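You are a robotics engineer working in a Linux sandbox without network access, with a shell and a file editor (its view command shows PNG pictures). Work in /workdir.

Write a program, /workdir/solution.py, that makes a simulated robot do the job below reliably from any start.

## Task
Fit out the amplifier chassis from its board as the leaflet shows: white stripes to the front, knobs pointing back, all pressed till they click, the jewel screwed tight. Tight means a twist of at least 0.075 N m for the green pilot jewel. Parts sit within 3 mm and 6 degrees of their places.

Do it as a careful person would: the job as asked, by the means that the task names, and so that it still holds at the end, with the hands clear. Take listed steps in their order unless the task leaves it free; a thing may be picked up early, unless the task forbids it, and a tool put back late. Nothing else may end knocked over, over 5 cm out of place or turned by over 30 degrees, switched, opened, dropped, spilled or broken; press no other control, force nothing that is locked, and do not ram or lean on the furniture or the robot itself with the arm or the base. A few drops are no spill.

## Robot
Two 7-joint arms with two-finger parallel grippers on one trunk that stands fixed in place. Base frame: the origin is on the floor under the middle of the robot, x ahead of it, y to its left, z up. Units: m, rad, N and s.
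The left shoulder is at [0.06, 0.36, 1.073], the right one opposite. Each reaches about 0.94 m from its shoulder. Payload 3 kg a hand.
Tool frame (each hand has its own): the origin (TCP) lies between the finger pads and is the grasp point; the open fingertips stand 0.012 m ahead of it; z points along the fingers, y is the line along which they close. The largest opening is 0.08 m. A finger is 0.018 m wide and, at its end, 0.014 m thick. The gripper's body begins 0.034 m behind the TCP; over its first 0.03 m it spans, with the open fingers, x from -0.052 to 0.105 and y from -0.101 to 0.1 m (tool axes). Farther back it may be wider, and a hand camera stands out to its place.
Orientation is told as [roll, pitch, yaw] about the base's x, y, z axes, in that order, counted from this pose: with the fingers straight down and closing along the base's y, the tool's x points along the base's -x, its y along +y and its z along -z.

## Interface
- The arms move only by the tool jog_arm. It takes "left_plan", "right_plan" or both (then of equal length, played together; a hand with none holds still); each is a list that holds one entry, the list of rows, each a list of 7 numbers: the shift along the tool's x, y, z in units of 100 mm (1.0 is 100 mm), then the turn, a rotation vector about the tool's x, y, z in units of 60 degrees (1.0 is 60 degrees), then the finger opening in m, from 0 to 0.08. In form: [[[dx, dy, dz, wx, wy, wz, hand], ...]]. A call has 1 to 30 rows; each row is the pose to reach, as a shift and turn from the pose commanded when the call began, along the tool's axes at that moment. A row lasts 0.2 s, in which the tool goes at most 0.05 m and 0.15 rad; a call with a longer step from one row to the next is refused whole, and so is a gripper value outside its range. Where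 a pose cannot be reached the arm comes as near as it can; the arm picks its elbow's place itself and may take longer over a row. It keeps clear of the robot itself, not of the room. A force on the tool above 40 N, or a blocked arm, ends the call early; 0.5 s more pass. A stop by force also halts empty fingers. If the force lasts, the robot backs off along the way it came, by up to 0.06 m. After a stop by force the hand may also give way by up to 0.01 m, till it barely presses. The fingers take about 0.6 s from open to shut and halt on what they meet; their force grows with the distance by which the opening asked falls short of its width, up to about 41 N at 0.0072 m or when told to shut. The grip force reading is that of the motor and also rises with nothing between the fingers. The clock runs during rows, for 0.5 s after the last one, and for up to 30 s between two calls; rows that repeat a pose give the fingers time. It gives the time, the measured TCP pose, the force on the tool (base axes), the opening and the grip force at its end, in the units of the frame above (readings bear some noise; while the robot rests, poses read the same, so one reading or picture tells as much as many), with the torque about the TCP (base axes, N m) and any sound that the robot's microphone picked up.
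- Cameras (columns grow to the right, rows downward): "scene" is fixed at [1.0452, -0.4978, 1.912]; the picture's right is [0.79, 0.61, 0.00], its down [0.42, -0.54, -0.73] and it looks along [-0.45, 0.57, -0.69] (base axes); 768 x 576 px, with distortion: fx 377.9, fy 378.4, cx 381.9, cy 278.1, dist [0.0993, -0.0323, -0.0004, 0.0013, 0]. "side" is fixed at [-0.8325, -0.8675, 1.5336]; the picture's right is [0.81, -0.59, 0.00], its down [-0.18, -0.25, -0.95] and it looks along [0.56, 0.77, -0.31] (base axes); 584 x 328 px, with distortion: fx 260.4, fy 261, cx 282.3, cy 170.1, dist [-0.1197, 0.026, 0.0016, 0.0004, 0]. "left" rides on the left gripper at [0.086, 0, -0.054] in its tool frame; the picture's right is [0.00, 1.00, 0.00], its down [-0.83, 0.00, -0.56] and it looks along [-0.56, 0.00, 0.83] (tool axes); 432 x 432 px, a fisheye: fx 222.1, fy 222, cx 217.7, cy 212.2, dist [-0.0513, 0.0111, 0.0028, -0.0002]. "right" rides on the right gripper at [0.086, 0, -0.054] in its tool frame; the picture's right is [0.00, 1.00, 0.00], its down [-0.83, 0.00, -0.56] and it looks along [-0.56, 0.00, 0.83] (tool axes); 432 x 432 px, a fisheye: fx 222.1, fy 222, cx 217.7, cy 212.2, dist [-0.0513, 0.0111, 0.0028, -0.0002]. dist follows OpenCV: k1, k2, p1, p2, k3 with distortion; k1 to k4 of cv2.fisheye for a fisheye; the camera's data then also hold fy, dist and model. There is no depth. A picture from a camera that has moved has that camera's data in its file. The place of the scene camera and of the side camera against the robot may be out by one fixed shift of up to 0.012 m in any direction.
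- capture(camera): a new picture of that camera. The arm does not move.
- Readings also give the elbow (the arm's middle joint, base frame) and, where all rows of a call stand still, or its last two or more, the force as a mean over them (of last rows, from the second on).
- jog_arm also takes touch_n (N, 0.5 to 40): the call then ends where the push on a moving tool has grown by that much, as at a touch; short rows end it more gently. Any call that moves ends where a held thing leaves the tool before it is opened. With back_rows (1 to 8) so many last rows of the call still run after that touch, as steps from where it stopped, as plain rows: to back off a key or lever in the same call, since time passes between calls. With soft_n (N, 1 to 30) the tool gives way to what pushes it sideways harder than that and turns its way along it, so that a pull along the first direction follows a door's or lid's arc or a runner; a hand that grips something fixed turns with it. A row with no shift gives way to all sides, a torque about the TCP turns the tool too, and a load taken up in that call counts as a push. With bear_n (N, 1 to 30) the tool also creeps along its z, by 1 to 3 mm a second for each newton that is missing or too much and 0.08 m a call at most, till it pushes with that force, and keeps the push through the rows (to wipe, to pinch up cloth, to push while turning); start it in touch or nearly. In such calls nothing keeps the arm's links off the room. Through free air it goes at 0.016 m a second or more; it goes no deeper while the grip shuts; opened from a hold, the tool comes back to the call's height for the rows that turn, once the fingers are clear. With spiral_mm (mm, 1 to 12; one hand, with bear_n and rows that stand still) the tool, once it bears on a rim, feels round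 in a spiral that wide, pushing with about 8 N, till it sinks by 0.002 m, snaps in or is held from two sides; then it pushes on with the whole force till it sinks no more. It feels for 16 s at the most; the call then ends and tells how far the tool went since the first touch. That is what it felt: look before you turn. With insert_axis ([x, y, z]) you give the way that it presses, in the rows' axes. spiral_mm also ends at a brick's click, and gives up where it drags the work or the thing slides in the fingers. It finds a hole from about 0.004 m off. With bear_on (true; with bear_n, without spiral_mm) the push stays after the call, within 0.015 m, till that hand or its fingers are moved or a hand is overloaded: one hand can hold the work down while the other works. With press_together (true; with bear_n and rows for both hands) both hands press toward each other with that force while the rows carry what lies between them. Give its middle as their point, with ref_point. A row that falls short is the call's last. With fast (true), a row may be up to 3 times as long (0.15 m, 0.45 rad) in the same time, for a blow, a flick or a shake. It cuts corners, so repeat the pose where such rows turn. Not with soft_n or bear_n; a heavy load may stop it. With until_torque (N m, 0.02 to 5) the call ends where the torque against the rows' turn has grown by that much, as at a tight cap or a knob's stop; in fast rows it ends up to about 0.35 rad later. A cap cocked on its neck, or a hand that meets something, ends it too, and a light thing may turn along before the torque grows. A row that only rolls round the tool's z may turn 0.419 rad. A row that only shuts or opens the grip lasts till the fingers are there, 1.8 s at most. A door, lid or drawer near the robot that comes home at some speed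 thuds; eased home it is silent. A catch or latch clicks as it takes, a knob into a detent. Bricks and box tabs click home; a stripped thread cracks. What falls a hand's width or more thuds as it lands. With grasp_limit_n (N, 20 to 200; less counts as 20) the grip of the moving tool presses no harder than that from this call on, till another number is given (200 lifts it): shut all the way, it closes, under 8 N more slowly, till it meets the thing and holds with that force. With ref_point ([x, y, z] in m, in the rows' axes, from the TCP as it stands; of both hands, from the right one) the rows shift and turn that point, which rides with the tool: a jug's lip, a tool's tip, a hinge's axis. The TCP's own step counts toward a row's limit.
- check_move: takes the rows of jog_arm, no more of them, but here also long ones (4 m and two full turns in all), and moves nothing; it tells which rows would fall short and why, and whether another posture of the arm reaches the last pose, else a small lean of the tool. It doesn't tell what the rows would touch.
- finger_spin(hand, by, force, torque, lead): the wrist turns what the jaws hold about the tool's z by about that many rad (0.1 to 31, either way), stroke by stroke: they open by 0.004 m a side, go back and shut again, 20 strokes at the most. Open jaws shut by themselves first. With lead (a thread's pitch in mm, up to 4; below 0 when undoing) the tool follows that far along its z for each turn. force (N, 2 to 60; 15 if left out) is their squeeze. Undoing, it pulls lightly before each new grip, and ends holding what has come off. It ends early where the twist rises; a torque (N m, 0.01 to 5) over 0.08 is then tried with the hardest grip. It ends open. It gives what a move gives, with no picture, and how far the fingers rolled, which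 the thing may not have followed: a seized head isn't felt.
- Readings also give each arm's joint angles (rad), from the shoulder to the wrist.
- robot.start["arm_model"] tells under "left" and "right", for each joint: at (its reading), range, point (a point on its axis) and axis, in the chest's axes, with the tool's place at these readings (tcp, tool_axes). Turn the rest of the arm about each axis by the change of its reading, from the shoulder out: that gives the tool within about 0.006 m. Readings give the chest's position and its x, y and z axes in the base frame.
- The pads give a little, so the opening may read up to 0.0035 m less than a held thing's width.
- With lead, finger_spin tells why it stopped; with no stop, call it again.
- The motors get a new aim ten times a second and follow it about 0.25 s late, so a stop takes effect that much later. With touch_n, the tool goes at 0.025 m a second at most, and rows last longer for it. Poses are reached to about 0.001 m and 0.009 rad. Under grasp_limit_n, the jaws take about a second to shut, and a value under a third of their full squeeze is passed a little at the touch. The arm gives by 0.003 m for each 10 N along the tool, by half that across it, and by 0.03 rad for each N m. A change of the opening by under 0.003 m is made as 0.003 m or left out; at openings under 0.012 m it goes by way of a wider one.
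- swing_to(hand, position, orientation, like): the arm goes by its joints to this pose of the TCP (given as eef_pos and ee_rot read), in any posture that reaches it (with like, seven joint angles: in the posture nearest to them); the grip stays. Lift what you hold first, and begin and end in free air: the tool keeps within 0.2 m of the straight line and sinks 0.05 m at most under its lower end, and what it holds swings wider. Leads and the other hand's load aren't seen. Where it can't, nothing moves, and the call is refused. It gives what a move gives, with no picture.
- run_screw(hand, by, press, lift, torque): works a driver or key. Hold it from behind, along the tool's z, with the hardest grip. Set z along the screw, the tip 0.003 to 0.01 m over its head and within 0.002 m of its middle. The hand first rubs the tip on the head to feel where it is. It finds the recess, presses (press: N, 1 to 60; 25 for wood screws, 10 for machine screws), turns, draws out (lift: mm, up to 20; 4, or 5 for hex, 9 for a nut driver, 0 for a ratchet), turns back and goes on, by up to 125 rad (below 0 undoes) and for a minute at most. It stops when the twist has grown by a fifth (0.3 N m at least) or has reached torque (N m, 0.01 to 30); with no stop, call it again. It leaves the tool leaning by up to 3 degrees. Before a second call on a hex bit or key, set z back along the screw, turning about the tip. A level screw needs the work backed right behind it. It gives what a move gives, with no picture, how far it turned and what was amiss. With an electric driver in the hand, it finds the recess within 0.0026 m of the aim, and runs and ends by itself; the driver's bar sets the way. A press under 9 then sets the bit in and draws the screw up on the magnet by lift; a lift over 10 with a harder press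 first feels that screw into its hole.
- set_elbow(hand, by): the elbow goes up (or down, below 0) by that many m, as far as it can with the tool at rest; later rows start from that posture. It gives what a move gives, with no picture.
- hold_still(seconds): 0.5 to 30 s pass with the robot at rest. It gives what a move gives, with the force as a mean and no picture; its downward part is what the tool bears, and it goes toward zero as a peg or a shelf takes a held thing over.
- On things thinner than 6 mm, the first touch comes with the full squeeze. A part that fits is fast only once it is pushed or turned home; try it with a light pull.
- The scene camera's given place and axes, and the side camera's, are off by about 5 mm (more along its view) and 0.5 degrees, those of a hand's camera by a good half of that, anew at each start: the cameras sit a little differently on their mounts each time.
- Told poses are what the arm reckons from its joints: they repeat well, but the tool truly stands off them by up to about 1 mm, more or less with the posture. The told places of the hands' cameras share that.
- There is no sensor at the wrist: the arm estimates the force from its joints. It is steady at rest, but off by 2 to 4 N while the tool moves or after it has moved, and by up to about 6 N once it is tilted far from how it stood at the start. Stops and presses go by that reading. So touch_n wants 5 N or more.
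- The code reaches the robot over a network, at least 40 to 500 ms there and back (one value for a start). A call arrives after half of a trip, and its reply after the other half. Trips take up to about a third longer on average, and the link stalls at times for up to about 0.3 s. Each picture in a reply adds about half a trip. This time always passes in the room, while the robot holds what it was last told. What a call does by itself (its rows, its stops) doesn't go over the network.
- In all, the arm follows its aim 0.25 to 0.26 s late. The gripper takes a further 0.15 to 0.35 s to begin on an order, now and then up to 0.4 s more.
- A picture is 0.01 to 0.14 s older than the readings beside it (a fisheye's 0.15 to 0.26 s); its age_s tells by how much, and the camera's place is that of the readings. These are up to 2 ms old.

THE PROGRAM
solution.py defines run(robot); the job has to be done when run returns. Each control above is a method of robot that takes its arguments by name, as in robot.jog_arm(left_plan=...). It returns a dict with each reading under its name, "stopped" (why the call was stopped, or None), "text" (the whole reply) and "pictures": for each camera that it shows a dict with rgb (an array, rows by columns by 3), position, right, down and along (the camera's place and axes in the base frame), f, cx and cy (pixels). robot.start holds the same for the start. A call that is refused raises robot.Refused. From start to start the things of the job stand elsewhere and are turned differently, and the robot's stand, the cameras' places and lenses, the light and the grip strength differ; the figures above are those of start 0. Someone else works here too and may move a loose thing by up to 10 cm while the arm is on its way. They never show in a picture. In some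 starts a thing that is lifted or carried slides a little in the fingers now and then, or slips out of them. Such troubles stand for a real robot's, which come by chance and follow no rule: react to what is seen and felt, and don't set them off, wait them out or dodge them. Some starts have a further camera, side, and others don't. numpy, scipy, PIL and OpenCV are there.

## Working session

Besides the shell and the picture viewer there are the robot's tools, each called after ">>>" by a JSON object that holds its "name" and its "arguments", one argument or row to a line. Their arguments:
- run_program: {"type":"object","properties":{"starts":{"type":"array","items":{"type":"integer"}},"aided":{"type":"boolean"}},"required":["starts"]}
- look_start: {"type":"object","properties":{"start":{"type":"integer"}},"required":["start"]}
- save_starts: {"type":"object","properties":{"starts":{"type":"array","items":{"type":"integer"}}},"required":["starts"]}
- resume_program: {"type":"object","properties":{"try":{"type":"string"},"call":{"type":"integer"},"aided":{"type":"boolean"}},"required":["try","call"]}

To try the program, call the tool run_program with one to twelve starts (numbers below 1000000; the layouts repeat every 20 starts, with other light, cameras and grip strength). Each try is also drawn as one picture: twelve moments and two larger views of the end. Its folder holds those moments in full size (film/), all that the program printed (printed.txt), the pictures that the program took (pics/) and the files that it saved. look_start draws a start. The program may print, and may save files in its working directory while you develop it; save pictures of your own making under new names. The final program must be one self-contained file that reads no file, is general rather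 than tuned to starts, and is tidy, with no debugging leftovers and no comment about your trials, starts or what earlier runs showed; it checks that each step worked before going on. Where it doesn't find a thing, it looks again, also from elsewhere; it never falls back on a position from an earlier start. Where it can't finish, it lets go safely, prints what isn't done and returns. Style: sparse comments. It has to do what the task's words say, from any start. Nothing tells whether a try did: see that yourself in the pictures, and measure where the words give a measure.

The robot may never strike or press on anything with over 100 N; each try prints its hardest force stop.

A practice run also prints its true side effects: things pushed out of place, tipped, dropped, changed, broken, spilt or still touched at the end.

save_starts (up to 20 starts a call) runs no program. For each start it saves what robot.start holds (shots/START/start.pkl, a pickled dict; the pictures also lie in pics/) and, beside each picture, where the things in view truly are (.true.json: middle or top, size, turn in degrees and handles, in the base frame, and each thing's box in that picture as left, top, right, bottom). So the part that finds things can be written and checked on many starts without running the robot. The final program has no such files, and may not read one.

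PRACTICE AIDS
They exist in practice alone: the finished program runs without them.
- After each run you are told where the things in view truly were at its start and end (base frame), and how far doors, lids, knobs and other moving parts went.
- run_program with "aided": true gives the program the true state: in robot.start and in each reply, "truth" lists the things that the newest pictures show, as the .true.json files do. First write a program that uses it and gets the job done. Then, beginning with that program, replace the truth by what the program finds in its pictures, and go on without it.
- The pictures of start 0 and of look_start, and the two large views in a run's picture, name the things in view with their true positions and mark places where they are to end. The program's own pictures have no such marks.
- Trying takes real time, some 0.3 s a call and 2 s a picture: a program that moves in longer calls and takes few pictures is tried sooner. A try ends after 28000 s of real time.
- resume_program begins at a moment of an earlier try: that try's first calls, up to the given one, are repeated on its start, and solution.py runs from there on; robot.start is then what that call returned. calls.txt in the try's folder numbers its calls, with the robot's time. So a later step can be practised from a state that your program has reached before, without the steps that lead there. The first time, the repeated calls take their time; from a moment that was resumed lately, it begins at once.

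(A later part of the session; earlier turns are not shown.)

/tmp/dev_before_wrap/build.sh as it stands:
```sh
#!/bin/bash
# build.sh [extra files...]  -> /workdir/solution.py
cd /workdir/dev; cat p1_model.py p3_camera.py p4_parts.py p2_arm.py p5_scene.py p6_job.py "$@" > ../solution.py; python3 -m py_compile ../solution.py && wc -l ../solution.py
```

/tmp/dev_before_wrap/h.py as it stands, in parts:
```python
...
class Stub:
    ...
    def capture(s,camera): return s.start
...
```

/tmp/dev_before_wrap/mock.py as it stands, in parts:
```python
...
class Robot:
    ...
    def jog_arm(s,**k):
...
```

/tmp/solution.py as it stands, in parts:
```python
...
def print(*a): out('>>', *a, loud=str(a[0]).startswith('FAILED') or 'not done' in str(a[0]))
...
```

```bash
cd /workdir/dev; export OMP_NUM_THREADS=1 OPENBLAS_NUM_THREADS=1; cp /tmp/p6_before_room.py p6_job.py; ./build.sh spy.py; time timeout 560 python3 mock.py | tail -3; grep -c '>> fitted' /tmp/mock/log.txt; grep -c snap /tmp/mock/log.txt; ./build.sh; diff /tmp/solution_clean_040.py ../solution.py; awk 'length>120' ../solution.py | wc -l; python3 -m pyflakes ../solution.py 2>&1 | head; grep -n -i -E 'truth|open\(|pickle|debug|start [0-9]|trial' ../solution.py
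```

```text
1894 ../solution.py
13
12
1782 ../solution.py
1477,1478c1477
<         tilt = arm.pose[4]
<         top = backed(pose_at(seat + kind.height * UP, yaw, tilt), 0.012)
---
>         top = backed(pose_at(seat + kind.height * UP, yaw, arm.pose[4]), 0.012)
1481d1479
<         home = arm.measured()[2] < top[2] + 0.002 + 0.009 * abs(tilt)
1483c1481
<         if not (arm.clicked or home):
---
>         if not arm.clicked:
0
python3.13: No module named pyflakes
real	0m19.596s
user	0m16.708s
sys	0m0.826s
```

```bash
cp /workdir/solution.py /tmp/solution_clean_047.py
```

```text
(no output)
```

>>> {"name": "run_program", "arguments": {
  "starts": [82,83,84,85,86,87,88,89,90,91],
  "aided": false
}}

```text
start 82: the program ran to its end; ended at 824 s after 371 calls; force stops 0; side effects: none; picture: runs/047_start82/film.png
truly, at the start (base frame, m): blue filter can middle [0.75, 0.365, 0.934], turned -65.0 degrees; brown-based rectifier valve middle [0.75, 0.29, 0.937], turned -120.0 degrees; tall power valve middle [0.825, 0.29, 0.947], turned -75.0 degrees; tall power valve middle [0.825, 0.365, 0.947], turned -110.0 degrees; small preamp valve middle [0.825, -0.172, 0.924], turned -90.0 degrees; small preamp valve middle [0.825, -0.227, 0.924], turned -90.0 degrees; small preamp valve middle [0.825, -0.282, 0.924], turned -90.0 degrees; valve shield middle [0.75, -0.172, 0.926], turned -90.0 degrees; valve shield middle [0.75, -0.227, 0.926], turned -90.0 degrees; valve shield middle [0.75, -0.282, 0.926], turned -90.0 degrees; oxblood pointer knob middle [0.68, 0.29, 0.904], turned -50.0 degrees; oxblood pointer knob middle [0.68, 0.365, 0.904], turned -115.0 degrees; green pilot jewel middle [0.68, -0.225, 0.903], turned -90.0 degrees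; flux cleaner spray trigger middle [0.955, -0.389, 1.06], turned to -0.0 degrees (shut 0.0, open 20.0); amplifier chassis middle [0.763, 0.05, 0.954], turned -90.0 degrees; amplifier kit board middle [0.755, 0.05, 0.894], turned -90.0 degrees
truly, at the end (base frame, m): blue filter can middle [0.747, 0.195, 0.982], turned -91.0 degrees; brown-based rectifier valve middle [0.748, 0.125, 0.985], turned -91.0 degrees; tall power valve middle [0.816, 0.09, 0.995], turned -94.0 degrees; tall power valve middle [0.816, 0.02, 0.995], turned -91.0 degrees; valve shield middle [0.747, 0.025, 0.976], turned -103.0 degrees; valve shield middle [0.747, -0.03, 0.976], turned -14.0 degrees; valve shield middle [0.747, -0.085, 0.976], turned -60.0 degrees; oxblood pointer knob middle [0.697, 0.0, 0.954], turned -90.0 degrees; oxblood pointer knob middle [0.697, -0.06, 0.954], turned -91.0 degrees; green pilot jewel middle [0.697, 0.16, 0.955], turned -151.0 degrees; amplifier leaflet middle [0.771, 0.647, 1.013], turned -88.0 degrees; amplifier chassis middle [0.763, 0.05, 0.954], turned -90.0 degrees; amplifier kit board middle [0.755, 0.05, 0.894], turned -90.0 degrees
truly, parts that move: flux cleaner spray trigger turns from 0 (shut) to 20 (open) degrees: -0 at the start, -0 to -0 on the way, -0 at the end; cell tester test button slides from 0 (shut) to 4 (open) mm: -0 at the start, -0 to -0 on the way, -0 at the end; tester bay spring contact slides from 0 (shut) to 5 (open) mm: -0 at the start, -0 to -0 on the way, -0 at the end; power supply output button slides from 0 (shut) to 4 (open) mm: -0 at the start, -0 to -0 on the way, -0 at the end; power supply voltage selector turns from 0 (shut) to 270 (open) degrees: 0 at the start, 0 to 0 on the way, 0 at the end; valve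 tester power switch turns from 0 (shut) to 48 (open) degrees: -0 at the start, -0 to -0 on the way, -0 at the end; valve tester test button slides from 0 (shut) to 4 (open) mm: -0 at the start, -0 to -0 on the way, -0 at the end
fitted the jewel
fitted the knob
fitted the knob
fitted the power valve
fitted the power valve
fitted the rectifier
fitted the filter can
fitted the preamp valve
fitted the preamp valve
fitted the preamp valve
fitted the shield
fitted the shield
fitted the shield

start 83: the program ran to its end; ended at 744 s after 368 calls; force stops 0; side effects: none; picture: runs/047_start83/film.png
truly, at the start (base frame, m): blue filter can middle [0.75, 0.365, 0.934], turned -65.0 degrees; brown-based rectifier valve middle [0.75, 0.29, 0.937], turned -120.0 degrees; tall power valve middle [0.825, 0.29, 0.947], turned -75.0 degrees; tall power valve middle [0.825, 0.365, 0.947], turned -110.0 degrees; small preamp valve middle [0.825, -0.172, 0.924], turned -90.0 degrees; small preamp valve middle [0.825, -0.227, 0.924], turned -90.0 degrees; small preamp valve middle [0.825, -0.282, 0.924], turned -90.0 degrees; valve shield middle [0.75, -0.172, 0.926], turned -90.0 degrees; valve shield middle [0.75, -0.227, 0.926], turned -90.0 degrees; valve shield middle [0.75, -0.282, 0.926], turned -90.0 degrees; oxblood pointer knob middle [0.68, 0.29, 0.904], turned -50.0 degrees; oxblood pointer knob middle [0.68, 0.365, 0.904], turned -115.0 degrees; green pilot jewel middle [0.68, -0.225, 0.903], turned -90.0 degrees; amplifier chassis middle [0.763, 0.05, 0.954], turned -90.0 degrees
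truly, at the end (base frame, m): blue filter can middle [0.747, 0.195, 0.982], turned -91.0 degrees; brown-based rectifier valve middle [0.748, 0.125, 0.985], turned -93.0 degrees; tall power valve middle [0.816, 0.09, 0.995], turned -90.0 degrees; tall power valve middle [0.816, 0.02, 0.995], turned -91.0 degrees; valve shield middle [0.747, 0.025, 0.976], turned -100.0 degrees; valve shield middle [0.747, -0.03, 0.976], turned -11.0 degrees; valve shield middle [0.747, -0.085, 0.976], turned -60.0 degrees; oxblood pointer knob middle [0.697, 0.0, 0.954], turned -90.0 degrees; oxblood pointer knob middle [0.697, -0.06, 0.954], turned -93.0 degrees; green pilot jewel middle [0.697, 0.16, 0.955], turned -152.0 degrees; amplifier leaflet middle [0.752, 0.642, 1.013], turned -93.0 degrees; flux cleaner spray trigger middle [0.955, -0.39, 1.06], turned to -0.0 degrees (shut 0.0, open 20.0); amplifier chassis middle [0.763, 0.05, 0.954], turned -90.0 degrees; amplifier kit board middle [0.755, 0.05, 0.894], turned -90.0 degrees
truly, parts that move: flux cleaner spray trigger turns from 0 (shut) to 20 (open) degrees: -0 at the start, -0 to -0 on the way, -0 at the end; cell tester test button slides from 0 (shut) to 4 (open) mm: -0 at the start, -0 to -0 on the way, -0 at the end; tester bay spring contact slides from 0 (shut) to 5 (open) mm: -0 at the start, -0 to -0 on the way, -0 at the end
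fitted the jewel
fitted the knob
fitted the knob
fitted the power valve
fitted the power valve
fitted the rectifier
fitted the filter can
fitted the preamp valve
fitted the preamp valve
fitted the preamp valve
fitted the shield
fitted the shield
fitted the shield

start 84: the program ran to its end; ended at 903 s after 381 calls; force stops 0; side effects: none; picture: runs/047_start84/film.png
truly, at the start (base frame, m): blue filter can middle [0.75, 0.365, 0.934], turned -65.0 degrees; brown-based rectifier valve middle [0.75, 0.29, 0.937], turned -120.0 degrees; tall power valve middle [0.825, 0.29, 0.947], turned -75.0 degrees; tall power valve middle [0.825, 0.365, 0.947], turned -110.0 degrees; small preamp valve middle [0.825, -0.172, 0.924], turned -90.0 degrees; small preamp valve middle [0.825, -0.227, 0.924], turned -90.0 degrees; small preamp valve middle [0.825, -0.282, 0.924], turned -90.0 degrees; valve shield middle [0.75, -0.172, 0.926], turned -90.0 degrees; valve shield middle [0.75, -0.227, 0.926], turned -90.0 degrees; valve shield middle [0.75, -0.282, 0.926], turned -90.0 degrees; oxblood pointer knob middle [0.68, 0.29, 0.904], turned -50.0 degrees; oxblood pointer knob middle [0.68, 0.365, 0.904], turned -115.0 degrees; green pilot jewel middle [0.68, -0.225, 0.903], turned -90.0 degrees; amplifier chassis middle [0.763, 0.05, 0.954], turned -90.0 degrees; amplifier kit board middle [0.755, 0.05, 0.894], turned -90.0 degrees; flux cleaner spray trigger middle [0.955, -0.39, 1.06], turned to -0.0 degrees (shut 0.0, open 20.0)
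truly, at the end (base frame, m): blue filter can middle [0.747, 0.195, 0.982], turned -90.0 degrees; brown-based rectifier valve middle [0.748, 0.125, 0.985], turned -90.0 degrees; tall power valve middle [0.815, 0.09, 0.995], turned -91.0 degrees; tall power valve middle [0.815, 0.02, 0.995], turned -92.0 degrees; valve shield middle [0.747, 0.025, 0.976], turned -101.0 degrees; valve shield middle [0.747, -0.03, 0.976], turned -10.0 degrees; valve shield middle [0.747, -0.085, 0.976], turned -60.0 degrees; oxblood pointer knob middle [0.697, 0.0, 0.954], turned -90.0 degrees; oxblood pointer knob middle [0.697, -0.06, 0.954], turned -86.0 degrees; green pilot jewel middle [0.697, 0.16, 0.955], turned -151.0 degrees; amplifier leaflet middle [0.745, 0.642, 1.013], turned -88.0 degrees; amplifier chassis middle [0.763, 0.05, 0.954], turned -90.0 degrees; amplifier kit board middle [0.755, 0.05, 0.894], turned -90.0 degrees
truly, parts that move: flux cleaner spray trigger turns from 0 (shut) to 20 (open) degrees: -0 at the start, -0 to -0 on the way, -0 at the end; tester bay spring contact slides from 0 (shut) to 5 (open) mm: -0 at the start, -0 to -0 on the way, -0 at the end; cell tester test button slides from 0 (shut) to 4 (open) mm: -0 at the start, -0 to -0 on the way, -0 at the end
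the jewel did not go onto its thread; trying again
fitted the jewel
fitted the knob
fitted the knob
fitted the power valve
fitted the power valve
fitted the rectifier
fitted the filter can
fitted the preamp valve
fitted the preamp valve
fitted the preamp valve
fitted the shield
the shield slipped out of the fingers; trying again
fitted the shield
fitted the shield

start 85: the program ran to its end; ended at 843 s after 364 calls; force stops 0; side effects: none; picture: runs/047_start85/film.png
truly, at the start (base frame, m): blue filter can middle [0.75, 0.365, 0.934], turned -65.0 degrees; brown-based rectifier valve middle [0.75, 0.29, 0.937], turned -120.0 degrees; tall power valve middle [0.825, 0.29, 0.947], turned -75.0 degrees; tall power valve middle [0.825, 0.365, 0.947], turned -110.0 degrees; small preamp valve middle [0.825, -0.172, 0.924], turned -90.0 degrees; small preamp valve middle [0.825, -0.227, 0.924], turned -90.0 degrees; small preamp valve middle [0.825, -0.282, 0.924], turned -90.0 degrees; valve shield middle [0.75, -0.172, 0.926], turned -90.0 degrees; valve shield middle [0.75, -0.227, 0.926], turned -90.0 degrees; valve shield middle [0.75, -0.282, 0.926], turned -90.0 degrees; oxblood pointer knob middle [0.68, 0.29, 0.904], turned -50.0 degrees; oxblood pointer knob middle [0.68, 0.365, 0.904], turned -115.0 degrees; green pilot jewel middle [0.68, -0.225, 0.903], turned -90.0 degrees; amplifier chassis middle [0.763, 0.05, 0.954], turned -90.0 degrees
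truly, at the end (base frame, m): blue filter can middle [0.747, 0.195, 0.982], turned -92.0 degrees; brown-based rectifier valve middle [0.748, 0.125, 0.985], turned -90.0 degrees; tall power valve middle [0.815, 0.09, 0.995], turned -90.0 degrees; tall power valve middle [0.816, 0.02, 0.995], turned -91.0 degrees; valve shield middle [0.747, 0.025, 0.976], turned -105.0 degrees; valve shield middle [0.747, -0.03, 0.976], turned -15.0 degrees; valve shield middle [0.747, -0.085, 0.976], turned -62.0 degrees; oxblood pointer knob middle [0.697, 0.0, 0.954], turned -90.0 degrees; oxblood pointer knob middle [0.697, -0.06, 0.954], turned -91.0 degrees; green pilot jewel middle [0.697, 0.16, 0.955], turned -149.0 degrees; amplifier leaflet middle [0.747, 0.64, 1.013], turned -92.0 degrees; amplifier chassis middle [0.763, 0.05, 0.954], turned -90.0 degrees; amplifier kit board middle [0.755, 0.05, 0.894], turned -90.0 degrees
truly, parts that move: flux cleaner spray trigger turns from 0 (shut) to 20 (open) degrees: -0 at the start, -0 to -0 on the way, -0 at the end; cell tester test button slides from 0 (shut) to 4 (open) mm: -0 at the start, -0 to -0 on the way, -0 at the end; tester bay spring contact slides from 0 (shut) to 5 (open) mm: -0 at the start, -0 to -0 on the way, -0 at the end
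fitted the jewel
fitted the knob
fitted the knob
fitted the power valve
fitted the power valve
fitted the rectifier
fitted the filter can
fitted the preamp valve
fitted the preamp valve
fitted the preamp valve
fitted the shield
fitted the shield
fitted the shield

start 86: the program ran to its end; ended at 776 s after 365 calls; force stops 0; side effects: none; picture: runs/047_start86/film.png
truly, at the start (base frame, m): blue filter can middle [0.75, 0.365, 0.934], turned -65.0 degrees; brown-based rectifier valve middle [0.75, 0.29, 0.937], turned -120.0 degrees; tall power valve middle [0.825, 0.29, 0.947], turned -75.0 degrees; tall power valve middle [0.825, 0.365, 0.947], turned -110.0 degrees; small preamp valve middle [0.825, -0.172, 0.924], turned -90.0 degrees; small preamp valve middle [0.825, -0.227, 0.924], turned -90.0 degrees; small preamp valve middle [0.825, -0.282, 0.924], turned -90.0 degrees; valve shield middle [0.75, -0.172, 0.926], turned -90.0 degrees; valve shield middle [0.75, -0.227, 0.926], turned -90.0 degrees; valve shield middle [0.75, -0.282, 0.926], turned -90.0 degrees; oxblood pointer knob middle [0.68, 0.29, 0.904], turned -50.0 degrees; oxblood pointer knob middle [0.68, 0.365, 0.904], turned -115.0 degrees; green pilot jewel middle [0.68, -0.225, 0.903], turned -90.0 degrees; amplifier chassis middle [0.763, 0.05, 0.954], turned -90.0 degrees; amplifier kit board middle [0.755, 0.05, 0.894], turned -90.0 degrees
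truly, at the end (base frame, m): blue filter can middle [0.747, 0.195, 0.982], turned -91.0 degrees; brown-based rectifier valve middle [0.748, 0.125, 0.985], turned -90.0 degrees; tall power valve middle [0.816, 0.09, 0.995], turned -90.0 degrees; tall power valve middle [0.816, 0.02, 0.995], turned -91.0 degrees; valve shield middle [0.747, 0.025, 0.976], turned -104.0 degrees; valve shield middle [0.747, -0.03, 0.976], turned -14.0 degrees; valve shield middle [0.747, -0.085, 0.976], turned -60.0 degrees; oxblood pointer knob middle [0.697, 0.0, 0.954], turned -89.0 degrees; oxblood pointer knob middle [0.697, -0.06, 0.954], turned -90.0 degrees; green pilot jewel middle [0.697, 0.16, 0.955], turned 137.0 degrees; amplifier leaflet middle [0.753, 0.639, 1.013], turned -88.0 degrees; amplifier chassis middle [0.763, 0.05, 0.954], turned -90.0 degrees; amplifier kit board middle [0.755, 0.05, 0.894], turned -90.0 degrees
truly, parts that move: flux cleaner spray trigger turns from 0 (shut) to 20 (open) degrees: -0 at the start, -0 to -0 on the way, -0 at the end; tester bay spring contact slides from 0 (shut) to 5 (open) mm: -0 at the start, -0 to -0 on the way, -0 at the end; cell tester test button slides from 0 (shut) to 4 (open) mm: -0 at the start, -0 to -0 on the way, -0 at the end
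fitted the jewel
fitted the knob
fitted the knob
fitted the power valve
fitted the power valve
fitted the rectifier
fitted the filter can
fitted the preamp valve
fitted the preamp valve
fitted the preamp valve
fitted the shield
fitted the shield
fitted the shield

start 87: the program ran to its end; ended at 773 s after 368 calls; force stops 0; side effects: none; picture: runs/047_start87/film.png
truly, at the start (base frame, m): blue filter can middle [0.75, 0.365, 0.934], turned -65.0 degrees; brown-based rectifier valve middle [0.75, 0.29, 0.937], turned -120.0 degrees; tall power valve middle [0.825, 0.29, 0.947], turned -75.0 degrees; tall power valve middle [0.825, 0.365, 0.947], turned -110.0 degrees; small preamp valve middle [0.825, -0.172, 0.924], turned -90.0 degrees; small preamp valve middle [0.825, -0.227, 0.924], turned -90.0 degrees; small preamp valve middle [0.825, -0.282, 0.924], turned -90.0 degrees; valve shield middle [0.75, -0.172, 0.926], turned -90.0 degrees; valve shield middle [0.75, -0.227, 0.926], turned -90.0 degrees; valve shield middle [0.75, -0.282, 0.926], turned -90.0 degrees; oxblood pointer knob middle [0.68, 0.29, 0.904], turned -50.0 degrees; oxblood pointer knob middle [0.68, 0.365, 0.904], turned -115.0 degrees; green pilot jewel middle [0.68, -0.225, 0.903], turned -90.0 degrees; amplifier chassis middle [0.763, 0.05, 0.954], turned -90.0 degrees; flux cleaner spray trigger middle [0.955, -0.39, 1.06], turned to -0.0 degrees (shut 0.0, open 20.0); amplifier kit board middle [0.755, 0.05, 0.894], turned -90.0 degrees
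truly, at the end (base frame, m): blue filter can middle [0.747, 0.195, 0.982], turned -92.0 degrees; brown-based rectifier valve middle [0.747, 0.125, 0.985], turned -92.0 degrees; tall power valve middle [0.816, 0.09, 0.995], turned -90.0 degrees; tall power valve middle [0.816, 0.02, 0.995], turned -93.0 degrees; valve shield middle [0.747, 0.025, 0.976], turned -105.0 degrees; valve shield middle [0.747, -0.03, 0.976], turned -14.0 degrees; valve shield middle [0.747, -0.085, 0.976], turned -60.0 degrees; oxblood pointer knob middle [0.697, 0.0, 0.954], turned -89.0 degrees; oxblood pointer knob middle [0.697, -0.06, 0.954], turned -90.0 degrees; green pilot jewel middle [0.697, 0.16, 0.955], turned -149.0 degrees; amplifier leaflet middle [0.758, 0.643, 1.013], turned -89.0 degrees; amplifier chassis middle [0.763, 0.05, 0.954], turned -90.0 degrees; amplifier kit board middle [0.755, 0.05, 0.894], turned -90.0 degrees
truly, parts that move: flux cleaner spray trigger turns from 0 (shut) to 20 (open) degrees: -0 at the start, -0 to -0 on the way, -0 at the end; tester bay spring contact slides from 0 (shut) to 5 (open) mm: -0 at the start, -0 to -0 on the way, -0 at the end; cell tester test button slides from 0 (shut) to 4 (open) mm: -0 at the start, -0 to -0 on the way, -0 at the end
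fitted the jewel
fitted the knob
fitted the knob
fitted the power valve
fitted the power valve
fitted the rectifier
fitted the filter can
fitted the preamp valve
fitted the preamp valve
fitted the preamp valve
fitted the shield
fitted the shield
fitted the shield

start 88: the program ran to its end; ended at 794 s after 362 calls; force stops 1, the hardest at 42 N; side effects: none; picture: runs/047_start88/film.png
truly, at the start (base frame, m): blue filter can middle [0.75, 0.365, 0.934], turned -65.0 degrees; brown-based rectifier valve middle [0.75, 0.29, 0.937], turned -120.0 degrees; tall power valve middle [0.825, 0.29, 0.947], turned -75.0 degrees; tall power valve middle [0.825, 0.365, 0.947], turned -110.0 degrees; small preamp valve middle [0.825, -0.172, 0.924], turned -90.0 degrees; small preamp valve middle [0.825, -0.227, 0.924], turned -90.0 degrees; small preamp valve middle [0.825, -0.282, 0.924], turned -90.0 degrees; valve shield middle [0.75, -0.172, 0.926], turned -90.0 degrees; valve shield middle [0.75, -0.227, 0.926], turned -90.0 degrees; valve shield middle [0.75, -0.282, 0.926], turned -90.0 degrees; oxblood pointer knob middle [0.68, 0.29, 0.904], turned -50.0 degrees; oxblood pointer knob middle [0.68, 0.365, 0.904], turned -115.0 degrees; green pilot jewel middle [0.68, -0.225, 0.903], turned -90.0 degrees; amplifier chassis middle [0.763, 0.05, 0.954], turned -90.0 degrees; amplifier kit board middle [0.755, 0.05, 0.894], turned -90.0 degrees; flux cleaner spray trigger middle [0.955, -0.389, 1.06], turned to -0.0 degrees (shut 0.0, open 20.0)
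truly, at the end (base frame, m): blue filter can middle [0.747, 0.195, 0.982], turned -92.0 degrees; brown-based rectifier valve middle [0.748, 0.125, 0.985], turned -90.0 degrees; tall power valve middle [0.816, 0.09, 0.995], turned -90.0 degrees; tall power valve middle [0.816, 0.02, 0.995], turned -93.0 degrees; valve shield middle [0.747, 0.025, 0.976], turned -100.0 degrees; valve shield middle [0.747, -0.03, 0.976], turned -12.0 degrees; valve shield middle [0.747, -0.085, 0.976], turned -60.0 degrees; oxblood pointer knob middle [0.697, 0.0, 0.954], turned -90.0 degrees; oxblood pointer knob middle [0.697, -0.06, 0.954], turned -90.0 degrees; green pilot jewel middle [0.697, 0.16, 0.955], turned -151.0 degrees; amplifier leaflet middle [0.734, 0.647, 1.013], turned -90.0 degrees; amplifier chassis middle [0.763, 0.05, 0.954], turned -90.0 degrees; amplifier kit board middle [0.755, 0.05, 0.894], turned -90.0 degrees
truly, parts that move: flux cleaner spray trigger turns from 0 (shut) to 20 (open) degrees: -0 at the start, -0 to -0 on the way, -0 at the end; tester bay spring contact slides from 0 (shut) to 5 (open) mm: -0 at the start, -0 to -0 on the way, -0 at the end; cell tester test button slides from 0 (shut) to 4 (open) mm: -0 at the start, -0 to -0 on the way, -0 at the end
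fitted the jewel
fitted the knob
fitted the knob
fitted the power valve
fitted the power valve
fitted the rectifier
fitted the filter can
fitted the preamp valve
fitted the preamp valve
fitted the preamp valve
fitted the shield
fitted the shield
fitted the shield

start 89: the program ran to its end; ended at 892 s after 376 calls; force stops 0; side effects: none; picture: runs/047_start89/film.png
truly, at the start (base frame, m): blue filter can middle [0.75, 0.365, 0.934], turned -65.0 degrees; brown-based rectifier valve middle [0.75, 0.29, 0.937], turned -120.0 degrees; tall power valve middle [0.825, 0.29, 0.947], turned -75.0 degrees; tall power valve middle [0.825, 0.365, 0.947], turned -110.0 degrees; small preamp valve middle [0.825, -0.172, 0.924], turned -90.0 degrees; small preamp valve middle [0.825, -0.227, 0.924], turned -90.0 degrees; small preamp valve middle [0.825, -0.282, 0.924], turned -90.0 degrees; valve shield middle [0.75, -0.172, 0.926], turned -90.0 degrees; valve shield middle [0.75, -0.227, 0.926], turned -90.0 degrees; valve shield middle [0.75, -0.282, 0.926], turned -90.0 degrees; oxblood pointer knob middle [0.68, 0.29, 0.904], turned -50.0 degrees; oxblood pointer knob middle [0.68, 0.365, 0.904], turned -115.0 degrees; green pilot jewel middle [0.68, -0.225, 0.903], turned -90.0 degrees; amplifier chassis middle [0.763, 0.05, 0.954], turned -90.0 degrees; flux cleaner spray trigger middle [0.955, -0.39, 1.06], turned to -0.0 degrees (shut 0.0, open 20.0); amplifier leaflet middle [0.774, 0.638, 1.013], turned -89.0 degrees
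truly, at the end (base frame, m): blue filter can middle [0.747, 0.195, 0.982], turned -91.0 degrees; brown-based rectifier valve middle [0.747, 0.125, 0.985], turned -92.0 degrees; tall power valve middle [0.816, 0.09, 0.995], turned -90.0 degrees; tall power valve middle [0.816, 0.02, 0.995], turned -90.0 degrees; small preamp valve middle [0.747, -0.03, 0.975], turned -89.0 degrees; small preamp valve middle [0.747, -0.085, 0.975], turned -55.0 degrees; valve shield middle [0.747, 0.025, 0.976], turned -102.0 degrees; valve shield middle [0.747, -0.03, 0.976], turned -14.0 degrees; valve shield middle [0.747, -0.085, 0.976], turned -60.0 degrees; oxblood pointer knob middle [0.697, 0.0, 0.954], turned -90.0 degrees; oxblood pointer knob middle [0.697, -0.06, 0.954], turned -90.0 degrees; green pilot jewel middle [0.697, 0.16, 0.955], turned 132.0 degrees; amplifier leaflet middle [0.774, 0.638, 1.013], turned -89.0 degrees; flux cleaner spray trigger middle [0.955, -0.39, 1.06], turned to -0.0 degrees (shut 0.0, open 20.0); amplifier chassis middle [0.763, 0.05, 0.954], turned -90.0 degrees; amplifier kit board middle [0.755, 0.05, 0.894], turned -90.0 degrees
truly, parts that move: flux cleaner spray trigger turns from 0 (shut) to 20 (open) degrees: -0 at the start, -0 to -0 on the way, -0 at the end; tester bay spring contact slides from 0 (shut) to 5 (open) mm: -0 at the start, -0 to -0 on the way, -0 at the end; cell tester test button slides from 0 (shut) to 4 (open) mm: -0 at the start, -0 to -0 on the way, -0 at the end
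fitted the jewel
fitted the knob
fitted the knob
fitted the power valve
fitted the power valve
fitted the rectifier
fitted the filter can
fitted the preamp valve
fitted the preamp valve
fitted the preamp valve
fitted the shield
fitted the shield
fitted the shield

start 90: the program ran to its end; ended at 760 s after 360 calls; force stops 1, the hardest at 42 N; side effects: none; picture: runs/047_start90/film.png
truly, at the start (base frame, m): blue filter can middle [0.75, 0.365, 0.934], turned -65.0 degrees; brown-based rectifier valve middle [0.75, 0.29, 0.937], turned -120.0 degrees; tall power valve middle [0.825, 0.29, 0.947], turned -75.0 degrees; tall power valve middle [0.825, 0.365, 0.947], turned -110.0 degrees; small preamp valve middle [0.825, -0.172, 0.924], turned -90.0 degrees; small preamp valve middle [0.825, -0.227, 0.924], turned -90.0 degrees; small preamp valve middle [0.825, -0.282, 0.924], turned -90.0 degrees; valve shield middle [0.75, -0.172, 0.926], turned -90.0 degrees; valve shield middle [0.75, -0.227, 0.926], turned -90.0 degrees; valve shield middle [0.75, -0.282, 0.926], turned -90.0 degrees; oxblood pointer knob middle [0.68, 0.29, 0.904], turned -50.0 degrees; oxblood pointer knob middle [0.68, 0.365, 0.904], turned -115.0 degrees; green pilot jewel middle [0.68, -0.225, 0.903], turned -90.0 degrees; flux cleaner spray trigger middle [0.955, -0.39, 1.06], turned to -0.0 degrees (shut 0.0, open 20.0); amplifier chassis middle [0.763, 0.05, 0.954], turned -90.0 degrees; pedal enclosure middle [0.925, -0.24, 0.895], turned 180.0 degrees
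truly, at the end (base frame, m): blue filter can middle [0.747, 0.195, 0.982], turned -91.0 degrees; brown-based rectifier valve middle [0.748, 0.125, 0.985], turned -92.0 degrees; tall power valve middle [0.816, 0.09, 0.995], turned -92.0 degrees; tall power valve middle [0.816, 0.02, 0.995], turned -90.0 degrees; small preamp valve middle [0.747, 0.025, 0.975], turned -101.0 degrees; small preamp valve middle [0.747, -0.085, 0.975], turned -55.0 degrees; valve shield middle [0.747, 0.025, 0.976], turned -104.0 degrees; valve shield middle [0.747, -0.03, 0.976], turned -14.0 degrees; valve shield middle [0.747, -0.085, 0.976], turned -60.0 degrees; oxblood pointer knob middle [0.697, 0.0, 0.954], turned -90.0 degrees; oxblood pointer knob middle [0.697, -0.06, 0.954], turned -91.0 degrees; green pilot jewel middle [0.697, 0.16, 0.955], turned -167.0 degrees; amplifier leaflet middle [0.786, 0.644, 1.013], turned -90.0 degrees; flux cleaner spray trigger middle [0.955, -0.39, 1.06], turned to -0.0 degrees (shut 0.0, open 20.0); amplifier chassis middle [0.763, 0.05, 0.954], turned -90.0 degrees; amplifier kit board middle [0.755, 0.05, 0.894], turned -90.0 degrees
truly, parts that move: flux cleaner spray trigger turns from 0 (shut) to 20 (open) degrees: -0 at the start, -0 to -0 on the way, -0 at the end; cell tester test button slides from 0 (shut) to 4 (open) mm: -0 at the start, -0 to -0 on the way, -0 at the end; tester bay spring contact slides from 0 (shut) to 5 (open) mm: -0 at the start, -0 to -0 on the way, -0 at the end
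fitted the jewel
fitted the knob
fitted the knob
fitted the power valve
fitted the power valve
fitted the rectifier
fitted the filter can
fitted the preamp valve
fitted the preamp valve
fitted the preamp valve
fitted the shield
fitted the shield
fitted the shield

start 91: the program ran to its end; ended at 971 s after 414 calls; force stops 0; side effects: none; picture: runs/047_start91/film.png
truly, at the start (base frame, m): blue filter can middle [0.75, 0.365, 0.934], turned -65.0 degrees; brown-based rectifier valve middle [0.75, 0.29, 0.937], turned -120.0 degrees; tall power valve middle [0.825, 0.29, 0.947], turned -75.0 degrees; tall power valve middle [0.825, 0.365, 0.947], turned -110.0 degrees; small preamp valve middle [0.825, -0.172, 0.924], turned -90.0 degrees; small preamp valve middle [0.825, -0.227, 0.924], turned -90.0 degrees; small preamp valve middle [0.825, -0.282, 0.924], turned -90.0 degrees; valve shield middle [0.75, -0.172, 0.926], turned -90.0 degrees; valve shield middle [0.75, -0.227, 0.926], turned -90.0 degrees; valve shield middle [0.75, -0.282, 0.926], turned -90.0 degrees; oxblood pointer knob middle [0.68, 0.29, 0.904], turned -50.0 degrees; oxblood pointer knob middle [0.68, 0.365, 0.904], turned -115.0 degrees; green pilot jewel middle [0.68, -0.225, 0.903], turned -90.0 degrees; amplifier chassis middle [0.763, 0.05, 0.954], turned -90.0 degrees; amplifier kit board middle [0.755, 0.05, 0.894], turned -90.0 degrees
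truly, at the end (base frame, m): blue filter can middle [0.747, 0.195, 0.982], turned -93.0 degrees; brown-based rectifier valve middle [0.748, 0.125, 0.985], turned -90.0 degrees; tall power valve middle [0.816, 0.09, 0.995], turned -91.0 degrees; tall power valve middle [0.816, 0.02, 0.995], turned -92.0 degrees; small preamp valve middle [0.747, 0.025, 0.975], turned -100.0 degrees; small preamp valve middle [0.747, -0.03, 0.976], turned -89.0 degrees; small preamp valve middle [0.747, -0.085, 0.975], turned -50.0 degrees; valve shield middle [0.747, 0.025, 0.976], turned -105.0 degrees; valve shield middle [0.747, -0.03, 0.976], turned -9.0 degrees; valve shield middle [0.747, -0.085, 0.976], turned -60.0 degrees; oxblood pointer knob middle [0.697, 0.0, 0.954], turned -90.0 degrees; oxblood pointer knob middle [0.697, -0.06, 0.954], turned -87.0 degrees; green pilot jewel middle [0.697, 0.16, 0.955], turned 140.0 degrees; amplifier leaflet middle [0.737, 0.648, 1.013], turned -90.0 degrees; flux cleaner spray trigger middle [0.955, -0.39, 1.06], turned to -0.0 degrees (shut 0.0, open 20.0); amplifier chassis middle [0.763, 0.05, 0.954], turned -90.0 degrees
truly, parts that move: flux cleaner spray trigger turns from 0 (shut) to 20 (open) degrees: -0 at the start, -0 to -0 on the way, -0 at the end; cell tester test button slides from 0 (shut) to 4 (open) mm: -0 at the start, -0 to -0 on the way, -0 at the end; tester bay spring contact slides from 0 (shut) to 5 (open) mm: -0 at the start, -0 to -0 on the way, -0 at the end
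fitted the jewel
fitted the knob
the knob sits askew; trying again
fitted the knob
fitted the power valve
fitted the power valve
fitted the rectifier
fitted the filter can
fitted the preamp valve
fitted the preamp valve
the preamp valve did not enter its place; trying again
things round the preamp valve have moved; trying again
fitted the preamp valve
fitted the shield
fitted the shield
fitted the shield
```

View /workdir/runs/047_start84/film.png

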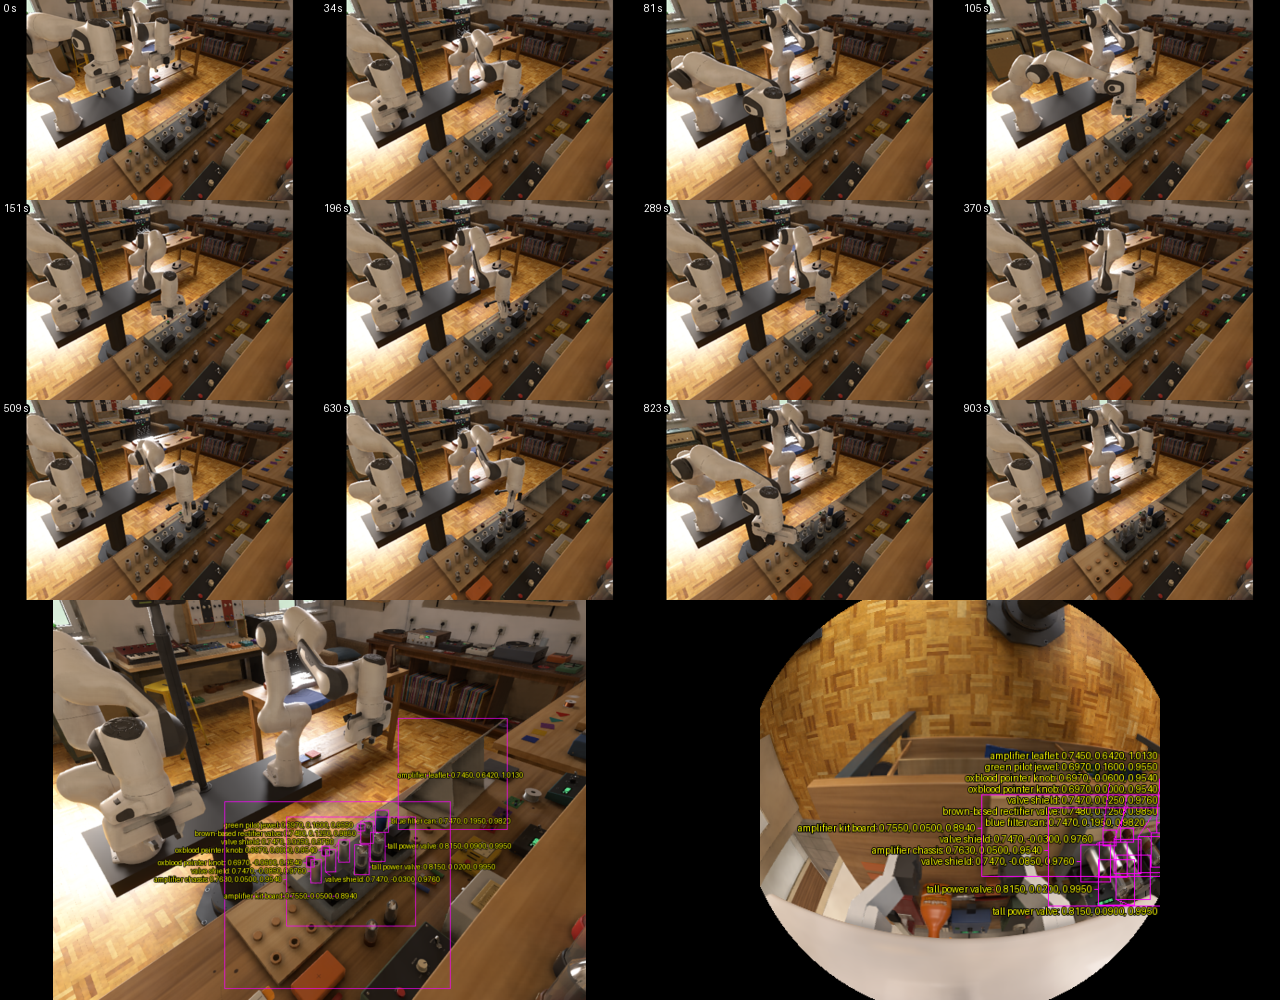

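View /workdir/runs/047_start91/film.png

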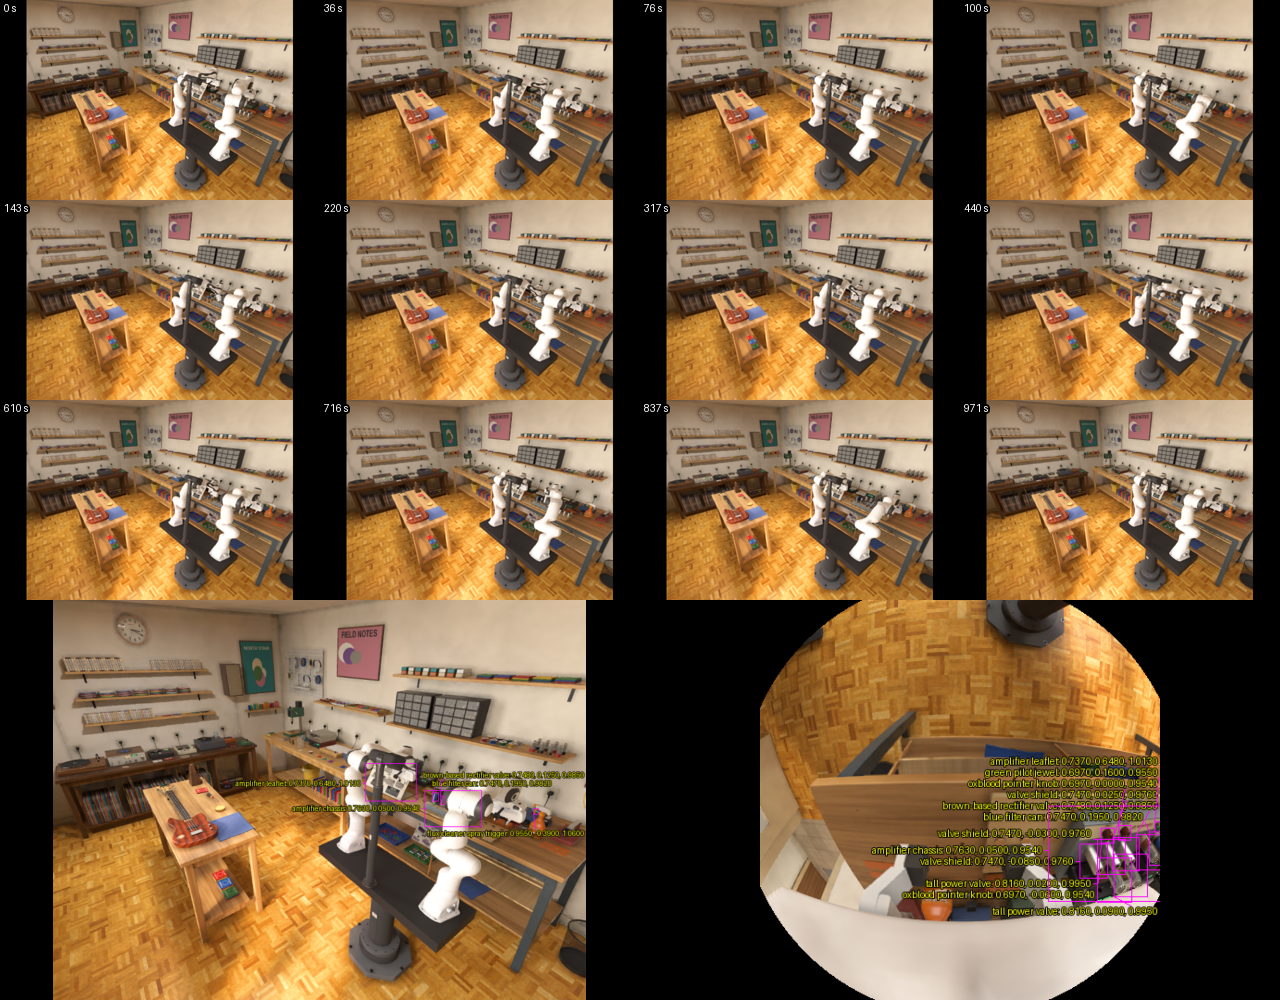

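```bash
cd /workdir/runs; ls 047_start84; head -c 900 047_start84/calls.txt; echo; for d in 047_start*; do echo "$d snaps $(grep -c snap $d/calls.txt) thuds $(grep -c -i thud $d/calls.txt) cracks $(grep -c -i crack $d/calls.txt) rose $(grep -c rose $d/calls.txt) limit $(grep -c 'limit' $d/calls.txt)"; done; cat /tmp/probe.py
```

```text
calls.txt
film
film.png
pics
printed.txt
solution.py
1 1.9 s jog_arm
2 4.0 s jog_arm
3 4.4 s capture
4 5.0 s capture
5 10.6 s jog_arm
6 11.8 s jog_arm
7 15.1 s jog_arm
8 15.5 s capture
9 18.7 s jog_arm
10 19.0 s capture
11 22.2 s jog_arm
12 22.5 s capture
13 27.1 s jog_arm
14 30.9 s jog_arm
15 31.2 s capture
16 34.5 s jog_arm
17 34.9 s capture
18 38.0 s jog_arm
19 38.5 s capture
20 42.4 s jog_arm
21 45.1 s jog_arm
22 46.8 s jog_arm
23 51.7 s jog_arm
24 52.0 s capture
25 55.2 s jog_arm
26 56.5 s jog_arm
27 56.9 s capture
28 60.1 s jog_arm
29 60.6 s capture
30 67.2 s jog_arm
31 68.5 s jog_arm
32 71.8 s jog_arm
33 72.2 s capture
34 75.3 s jog_arm
35 76.5 s jog_arm
36 77.8 s jog_arm
37 78.2 s capture
38 81.4 s jog_arm
39 81.7 s capture
40 87.0 s jog_arm
41 87.4 s capture
42 89.4 s jog_arm
43 91.4 s jog_arm
44 92.9 s jog_arm
45 94.5 s jog_arm
46 98.9 s jog_arm
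47 100.2 s jog_arm
48 101.5 s jog_arm
49 101.9 s capture
50 103.5 s jog_arm
51 104.8 
047_start82 snaps 0 thuds 0 cracks 0 rose 0 limit 0
047_start83 snaps 0 thuds 0 cracks 0 rose 0 limit 0
047_start84 snaps 0 thuds 0 cracks 0 rose 0 limit 0
047_start85 snaps 0 thuds 0 cracks 0 rose 0 limit 0
047_start86 snaps 0 thuds 0 cracks 0 rose 0 limit 0
047_start87 snaps 0 thuds 0 cracks 0 rose 0 limit 0
047_start88 snaps 0 thuds 0 cracks 0 rose 0 limit 0
047_start89 snaps 0 thuds 0 cracks 0 rose 0 limit 0
047_start90 snaps 0 thuds 0 cracks 0 rose 0 limit 0
047_start91 snaps 0 thuds 0 cracks 0 rose 0 limit 0
import numpy as np
def run(robot):
    side = min(('left', 'right'), key=lambda s: np.hypot(*(np.array(robot.start[s + '_eef_pos'][:2]) - (0.697, 0.16))))
    def yaw():
        return [t['yaw'] for t in robot.capture(camera=side).get('truth', []) if 'jewel' in t['name']]
    def jog(w, o): return robot.jog_arm(**{side + '_plan': [[[0, 0, 0, 0, 0, w, o]] * 4]})
    before = yaw(); r = jog(0, 0.0); r = jog(0, 0.0); t0 = r[side + '_torque'][2]
    print(side, 'jewel yaw', before, yaw(), 'zero', t0)
    for k in range(10):
        r = jog(0.006, 0.0); t = r[side + '_torque'][2] - t0
        print('twist %.3f' % t, 'hand %.1f' % np.degrees(r[side + '_ee_rot'][2]), 'jewel', yaw())
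        if abs(t) > 0.11: break
    jog(0, 0.034); print('after', yaw())
```

```bash
cd /workdir/runs; for s in 84 90; do grep finger_spin 047_start$s/calls.txt | tail -2; done; cmp /workdir/solution.py /tmp/solution_clean_047.py && cp /tmp/probe.py /workdir/solution.py
```

```text
110 336.1 s finger_spin
112 350.1 s finger_spin
93 285.6 s finger_spin
95 299.2 s finger_spin
```

>>> {"name": "resume_program", "arguments": {
  "try": "047_start84",
  "call": 112,
  "aided": true
}}

```text
start 84: the program ran to its end; ended at 380 s after 26 calls; force stops 0; side effects: none; picture: runs/048_start84/film.png
truly, at the start (base frame, m): blue filter can middle [0.75, 0.365, 0.934], turned -65.0 degrees; brown-based rectifier valve middle [0.75, 0.29, 0.937], turned -120.0 degrees; tall power valve middle [0.825, 0.29, 0.947], turned -75.0 degrees; tall power valve middle [0.825, 0.365, 0.947], turned -110.0 degrees; small preamp valve middle [0.825, -0.172, 0.924], turned -90.0 degrees; small preamp valve middle [0.825, -0.227, 0.924], turned -90.0 degrees; small preamp valve middle [0.825, -0.282, 0.924], turned -90.0 degrees; valve shield middle [0.75, -0.172, 0.926], turned -90.0 degrees; valve shield middle [0.75, -0.227, 0.926], turned -90.0 degrees; valve shield middle [0.75, -0.282, 0.926], turned -90.0 degrees; oxblood pointer knob middle [0.68, 0.29, 0.904], turned -50.0 degrees; oxblood pointer knob middle [0.68, 0.365, 0.904], turned -115.0 degrees; green pilot jewel middle [0.68, -0.225, 0.903], turned -90.0 degrees; amplifier chassis middle [0.763, 0.05, 0.954], turned -90.0 degrees; amplifier kit board middle [0.755, 0.05, 0.894], turned -90.0 degrees; flux cleaner spray trigger middle [0.955, -0.39, 1.06], turned to -0.0 degrees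 (shut 0.0, open 20.0)
truly, at the end (base frame, m): blue filter can middle [0.75, 0.365, 0.934], turned -65.0 degrees; brown-based rectifier valve middle [0.75, 0.29, 0.937], turned -120.0 degrees; tall power valve middle [0.825, 0.29, 0.947], turned -75.0 degrees; tall power valve middle [0.825, 0.365, 0.947], turned -110.0 degrees; small preamp valve middle [0.825, -0.172, 0.924], turned -90.0 degrees; small preamp valve middle [0.825, -0.227, 0.924], turned -90.0 degrees; small preamp valve middle [0.825, -0.282, 0.924], turned -90.0 degrees; valve shield middle [0.75, -0.172, 0.926], turned -90.0 degrees; valve shield middle [0.75, -0.227, 0.926], turned -90.0 degrees; valve shield middle [0.75, -0.282, 0.926], turned -90.0 degrees; oxblood pointer knob middle [0.68, 0.29, 0.904], turned -50.0 degrees; oxblood pointer knob middle [0.68, 0.365, 0.904], turned -115.0 degrees; green pilot jewel middle [0.697, 0.16, 0.955], turned -153.0 degrees; amplifier chassis middle [0.763, 0.05, 0.954], turned -90.0 degrees; amplifier kit board middle [0.755, 0.05, 0.894], turned -90.0 degrees; rechargeable cell middle [0.935, 0.15, 0.887], turned -172.0 degrees
truly, parts that move: flux cleaner spray trigger turns from 0 (shut) to 20 (open) degrees: -0 at the start, -0 to -0 on the way, -0 at the end; tester bay spring contact slides from 0 (shut) to 5 (open) mm: -0 at the start, -0 to -0 on the way, -0 at the end; cell tester test button slides from 0 (shut) to 4 (open) mm: -0 at the start, -0 to -0 on the way, -0 at the end
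left jewel yaw [-151.0] [-151.0] zero 0.08
twist 0.050 hand 47.6 jewel [-151.0]
twist -0.020 hand 47.3 jewel [-152.0]
twist -0.070 hand 47.1 jewel [-152.0]
twist 0.000 hand 46.8 jewel [-152.0]
twist 0.060 hand 46.4 jewel [-152.0]
twist -0.010 hand 46.0 jewel [-152.0]
twist 0.020 hand 45.7 jewel [-152.0]
twist 0.060 hand 45.4 jewel [-153.0]
twist 0.070 hand 45.0 jewel [-153.0]
twist 0.110 hand 44.5 jewel [-153.0]
after [-153.0]
```

>>> {"name": "resume_program", "arguments": {
  "try": "047_start90",
  "call": 95,
  "aided": true
}}

```text
start 90: the program ran to its end; ended at 308 s after 10 calls; force stops 0; side effects: none; picture: runs/049_start90/film.png
truly, at the start (base frame, m): blue filter can middle [0.75, 0.365, 0.934], turned -65.0 degrees; brown-based rectifier valve middle [0.75, 0.29, 0.937], turned -120.0 degrees; tall power valve middle [0.825, 0.29, 0.947], turned -75.0 degrees; tall power valve middle [0.825, 0.365, 0.947], turned -110.0 degrees; small preamp valve middle [0.825, -0.172, 0.924], turned -90.0 degrees; small preamp valve middle [0.825, -0.227, 0.924], turned -90.0 degrees; small preamp valve middle [0.825, -0.282, 0.924], turned -90.0 degrees; valve shield middle [0.75, -0.172, 0.926], turned -90.0 degrees; valve shield middle [0.75, -0.227, 0.926], turned -90.0 degrees; valve shield middle [0.75, -0.282, 0.926], turned -90.0 degrees; oxblood pointer knob middle [0.68, 0.29, 0.904], turned -50.0 degrees; oxblood pointer knob middle [0.68, 0.365, 0.904], turned -115.0 degrees; green pilot jewel middle [0.68, -0.225, 0.903], turned -90.0 degrees; flux cleaner spray trigger middle [0.955, -0.39, 1.06], turned to -0.0 degrees (shut 0.0, open 20.0); amplifier chassis middle [0.763, 0.05, 0.954], turned -90.0 degrees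; pedal enclosure middle [0.925, -0.24, 0.895], turned 180.0 degrees
truly, at the end (base frame, m): blue filter can middle [0.75, 0.365, 0.934], turned -65.0 degrees; brown-based rectifier valve middle [0.75, 0.29, 0.937], turned -120.0 degrees; tall power valve middle [0.825, 0.29, 0.947], turned -75.0 degrees; tall power valve middle [0.825, 0.365, 0.947], turned -110.0 degrees; small preamp valve middle [0.825, -0.172, 0.924], turned -90.0 degrees; small preamp valve middle [0.825, -0.227, 0.924], turned -90.0 degrees; small preamp valve middle [0.825, -0.282, 0.924], turned -90.0 degrees; valve shield middle [0.75, -0.172, 0.926], turned -90.0 degrees; valve shield middle [0.75, -0.227, 0.926], turned -90.0 degrees; valve shield middle [0.75, -0.282, 0.926], turned -90.0 degrees; oxblood pointer knob middle [0.68, 0.29, 0.904], turned -50.0 degrees; oxblood pointer knob middle [0.68, 0.365, 0.904], turned -115.0 degrees; green pilot jewel middle [0.697, 0.16, 0.955], turned -167.0 degrees; amplifier chassis middle [0.763, 0.05, 0.954], turned -90.0 degrees; amplifier kit board middle [0.755, 0.05, 0.894], turned -90.0 degrees; rechargeable cell middle [0.935, 0.15, 0.887], turned -172.0 degrees
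truly, parts that move: flux cleaner spray trigger turns from 0 (shut) to 20 (open) degrees: -0 at the start, -0 to -0 on the way, -0 at the end; cell tester test button slides from 0 (shut) to 4 (open) mm: -0 at the start, -0 to -0 on the way, -0 at the end
left jewel yaw [-167.0] [-167.0] zero 0.14
twist 0.010 hand 45.0 jewel [-167.0]
twist 0.160 hand 44.6 jewel [-167.0]
after [-167.0]
```

```bash
cat > /tmp/probe2.py <<'E'
import numpy as np
def run(robot):
    side = min(('left', 'right'), key=lambda s: np.hypot(*(np.array(robot.start[s + '_eef_pos'][:2]) - (0.697, 0.16))))
    def yaw():
        return [t['yaw'] for t in robot.capture(camera=side).get('truth', []) if 'jewel' in t['name']]
    def jog(w, o, n=4): return robot.jog_arm(**{side + '_plan': [[[0, 0, 0, 0, 0, w, o]] * n]})
    def mean(n=16):
        ts = [robot.hold_still(seconds=0.5)[side + '_torque'][2] for _ in range(n)]
        return np.mean(ts), np.std(ts) / np.sqrt(n)
    print('open %.3f +- %.3f' % mean(), yaw())
    jog(0, 0.0); jog(0, 0.0)
    print('shut %.3f +- %.3f' % mean(), yaw())
    for k in range(8):
        r = jog(0.012, 0.0)
        print('hand %.1f' % np.degrees(r[side + '_ee_rot'][2]), 'first %.2f' % r[side + '_torque'][2], 'mean %.3f +- %.3f' % mean(10), yaw())
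    jog(0, 0.034); print('open %.3f +- %.3f' % mean(), yaw())
E
cp /tmp/probe2.py /workdir/solution.py
```

```text
(no output)
```

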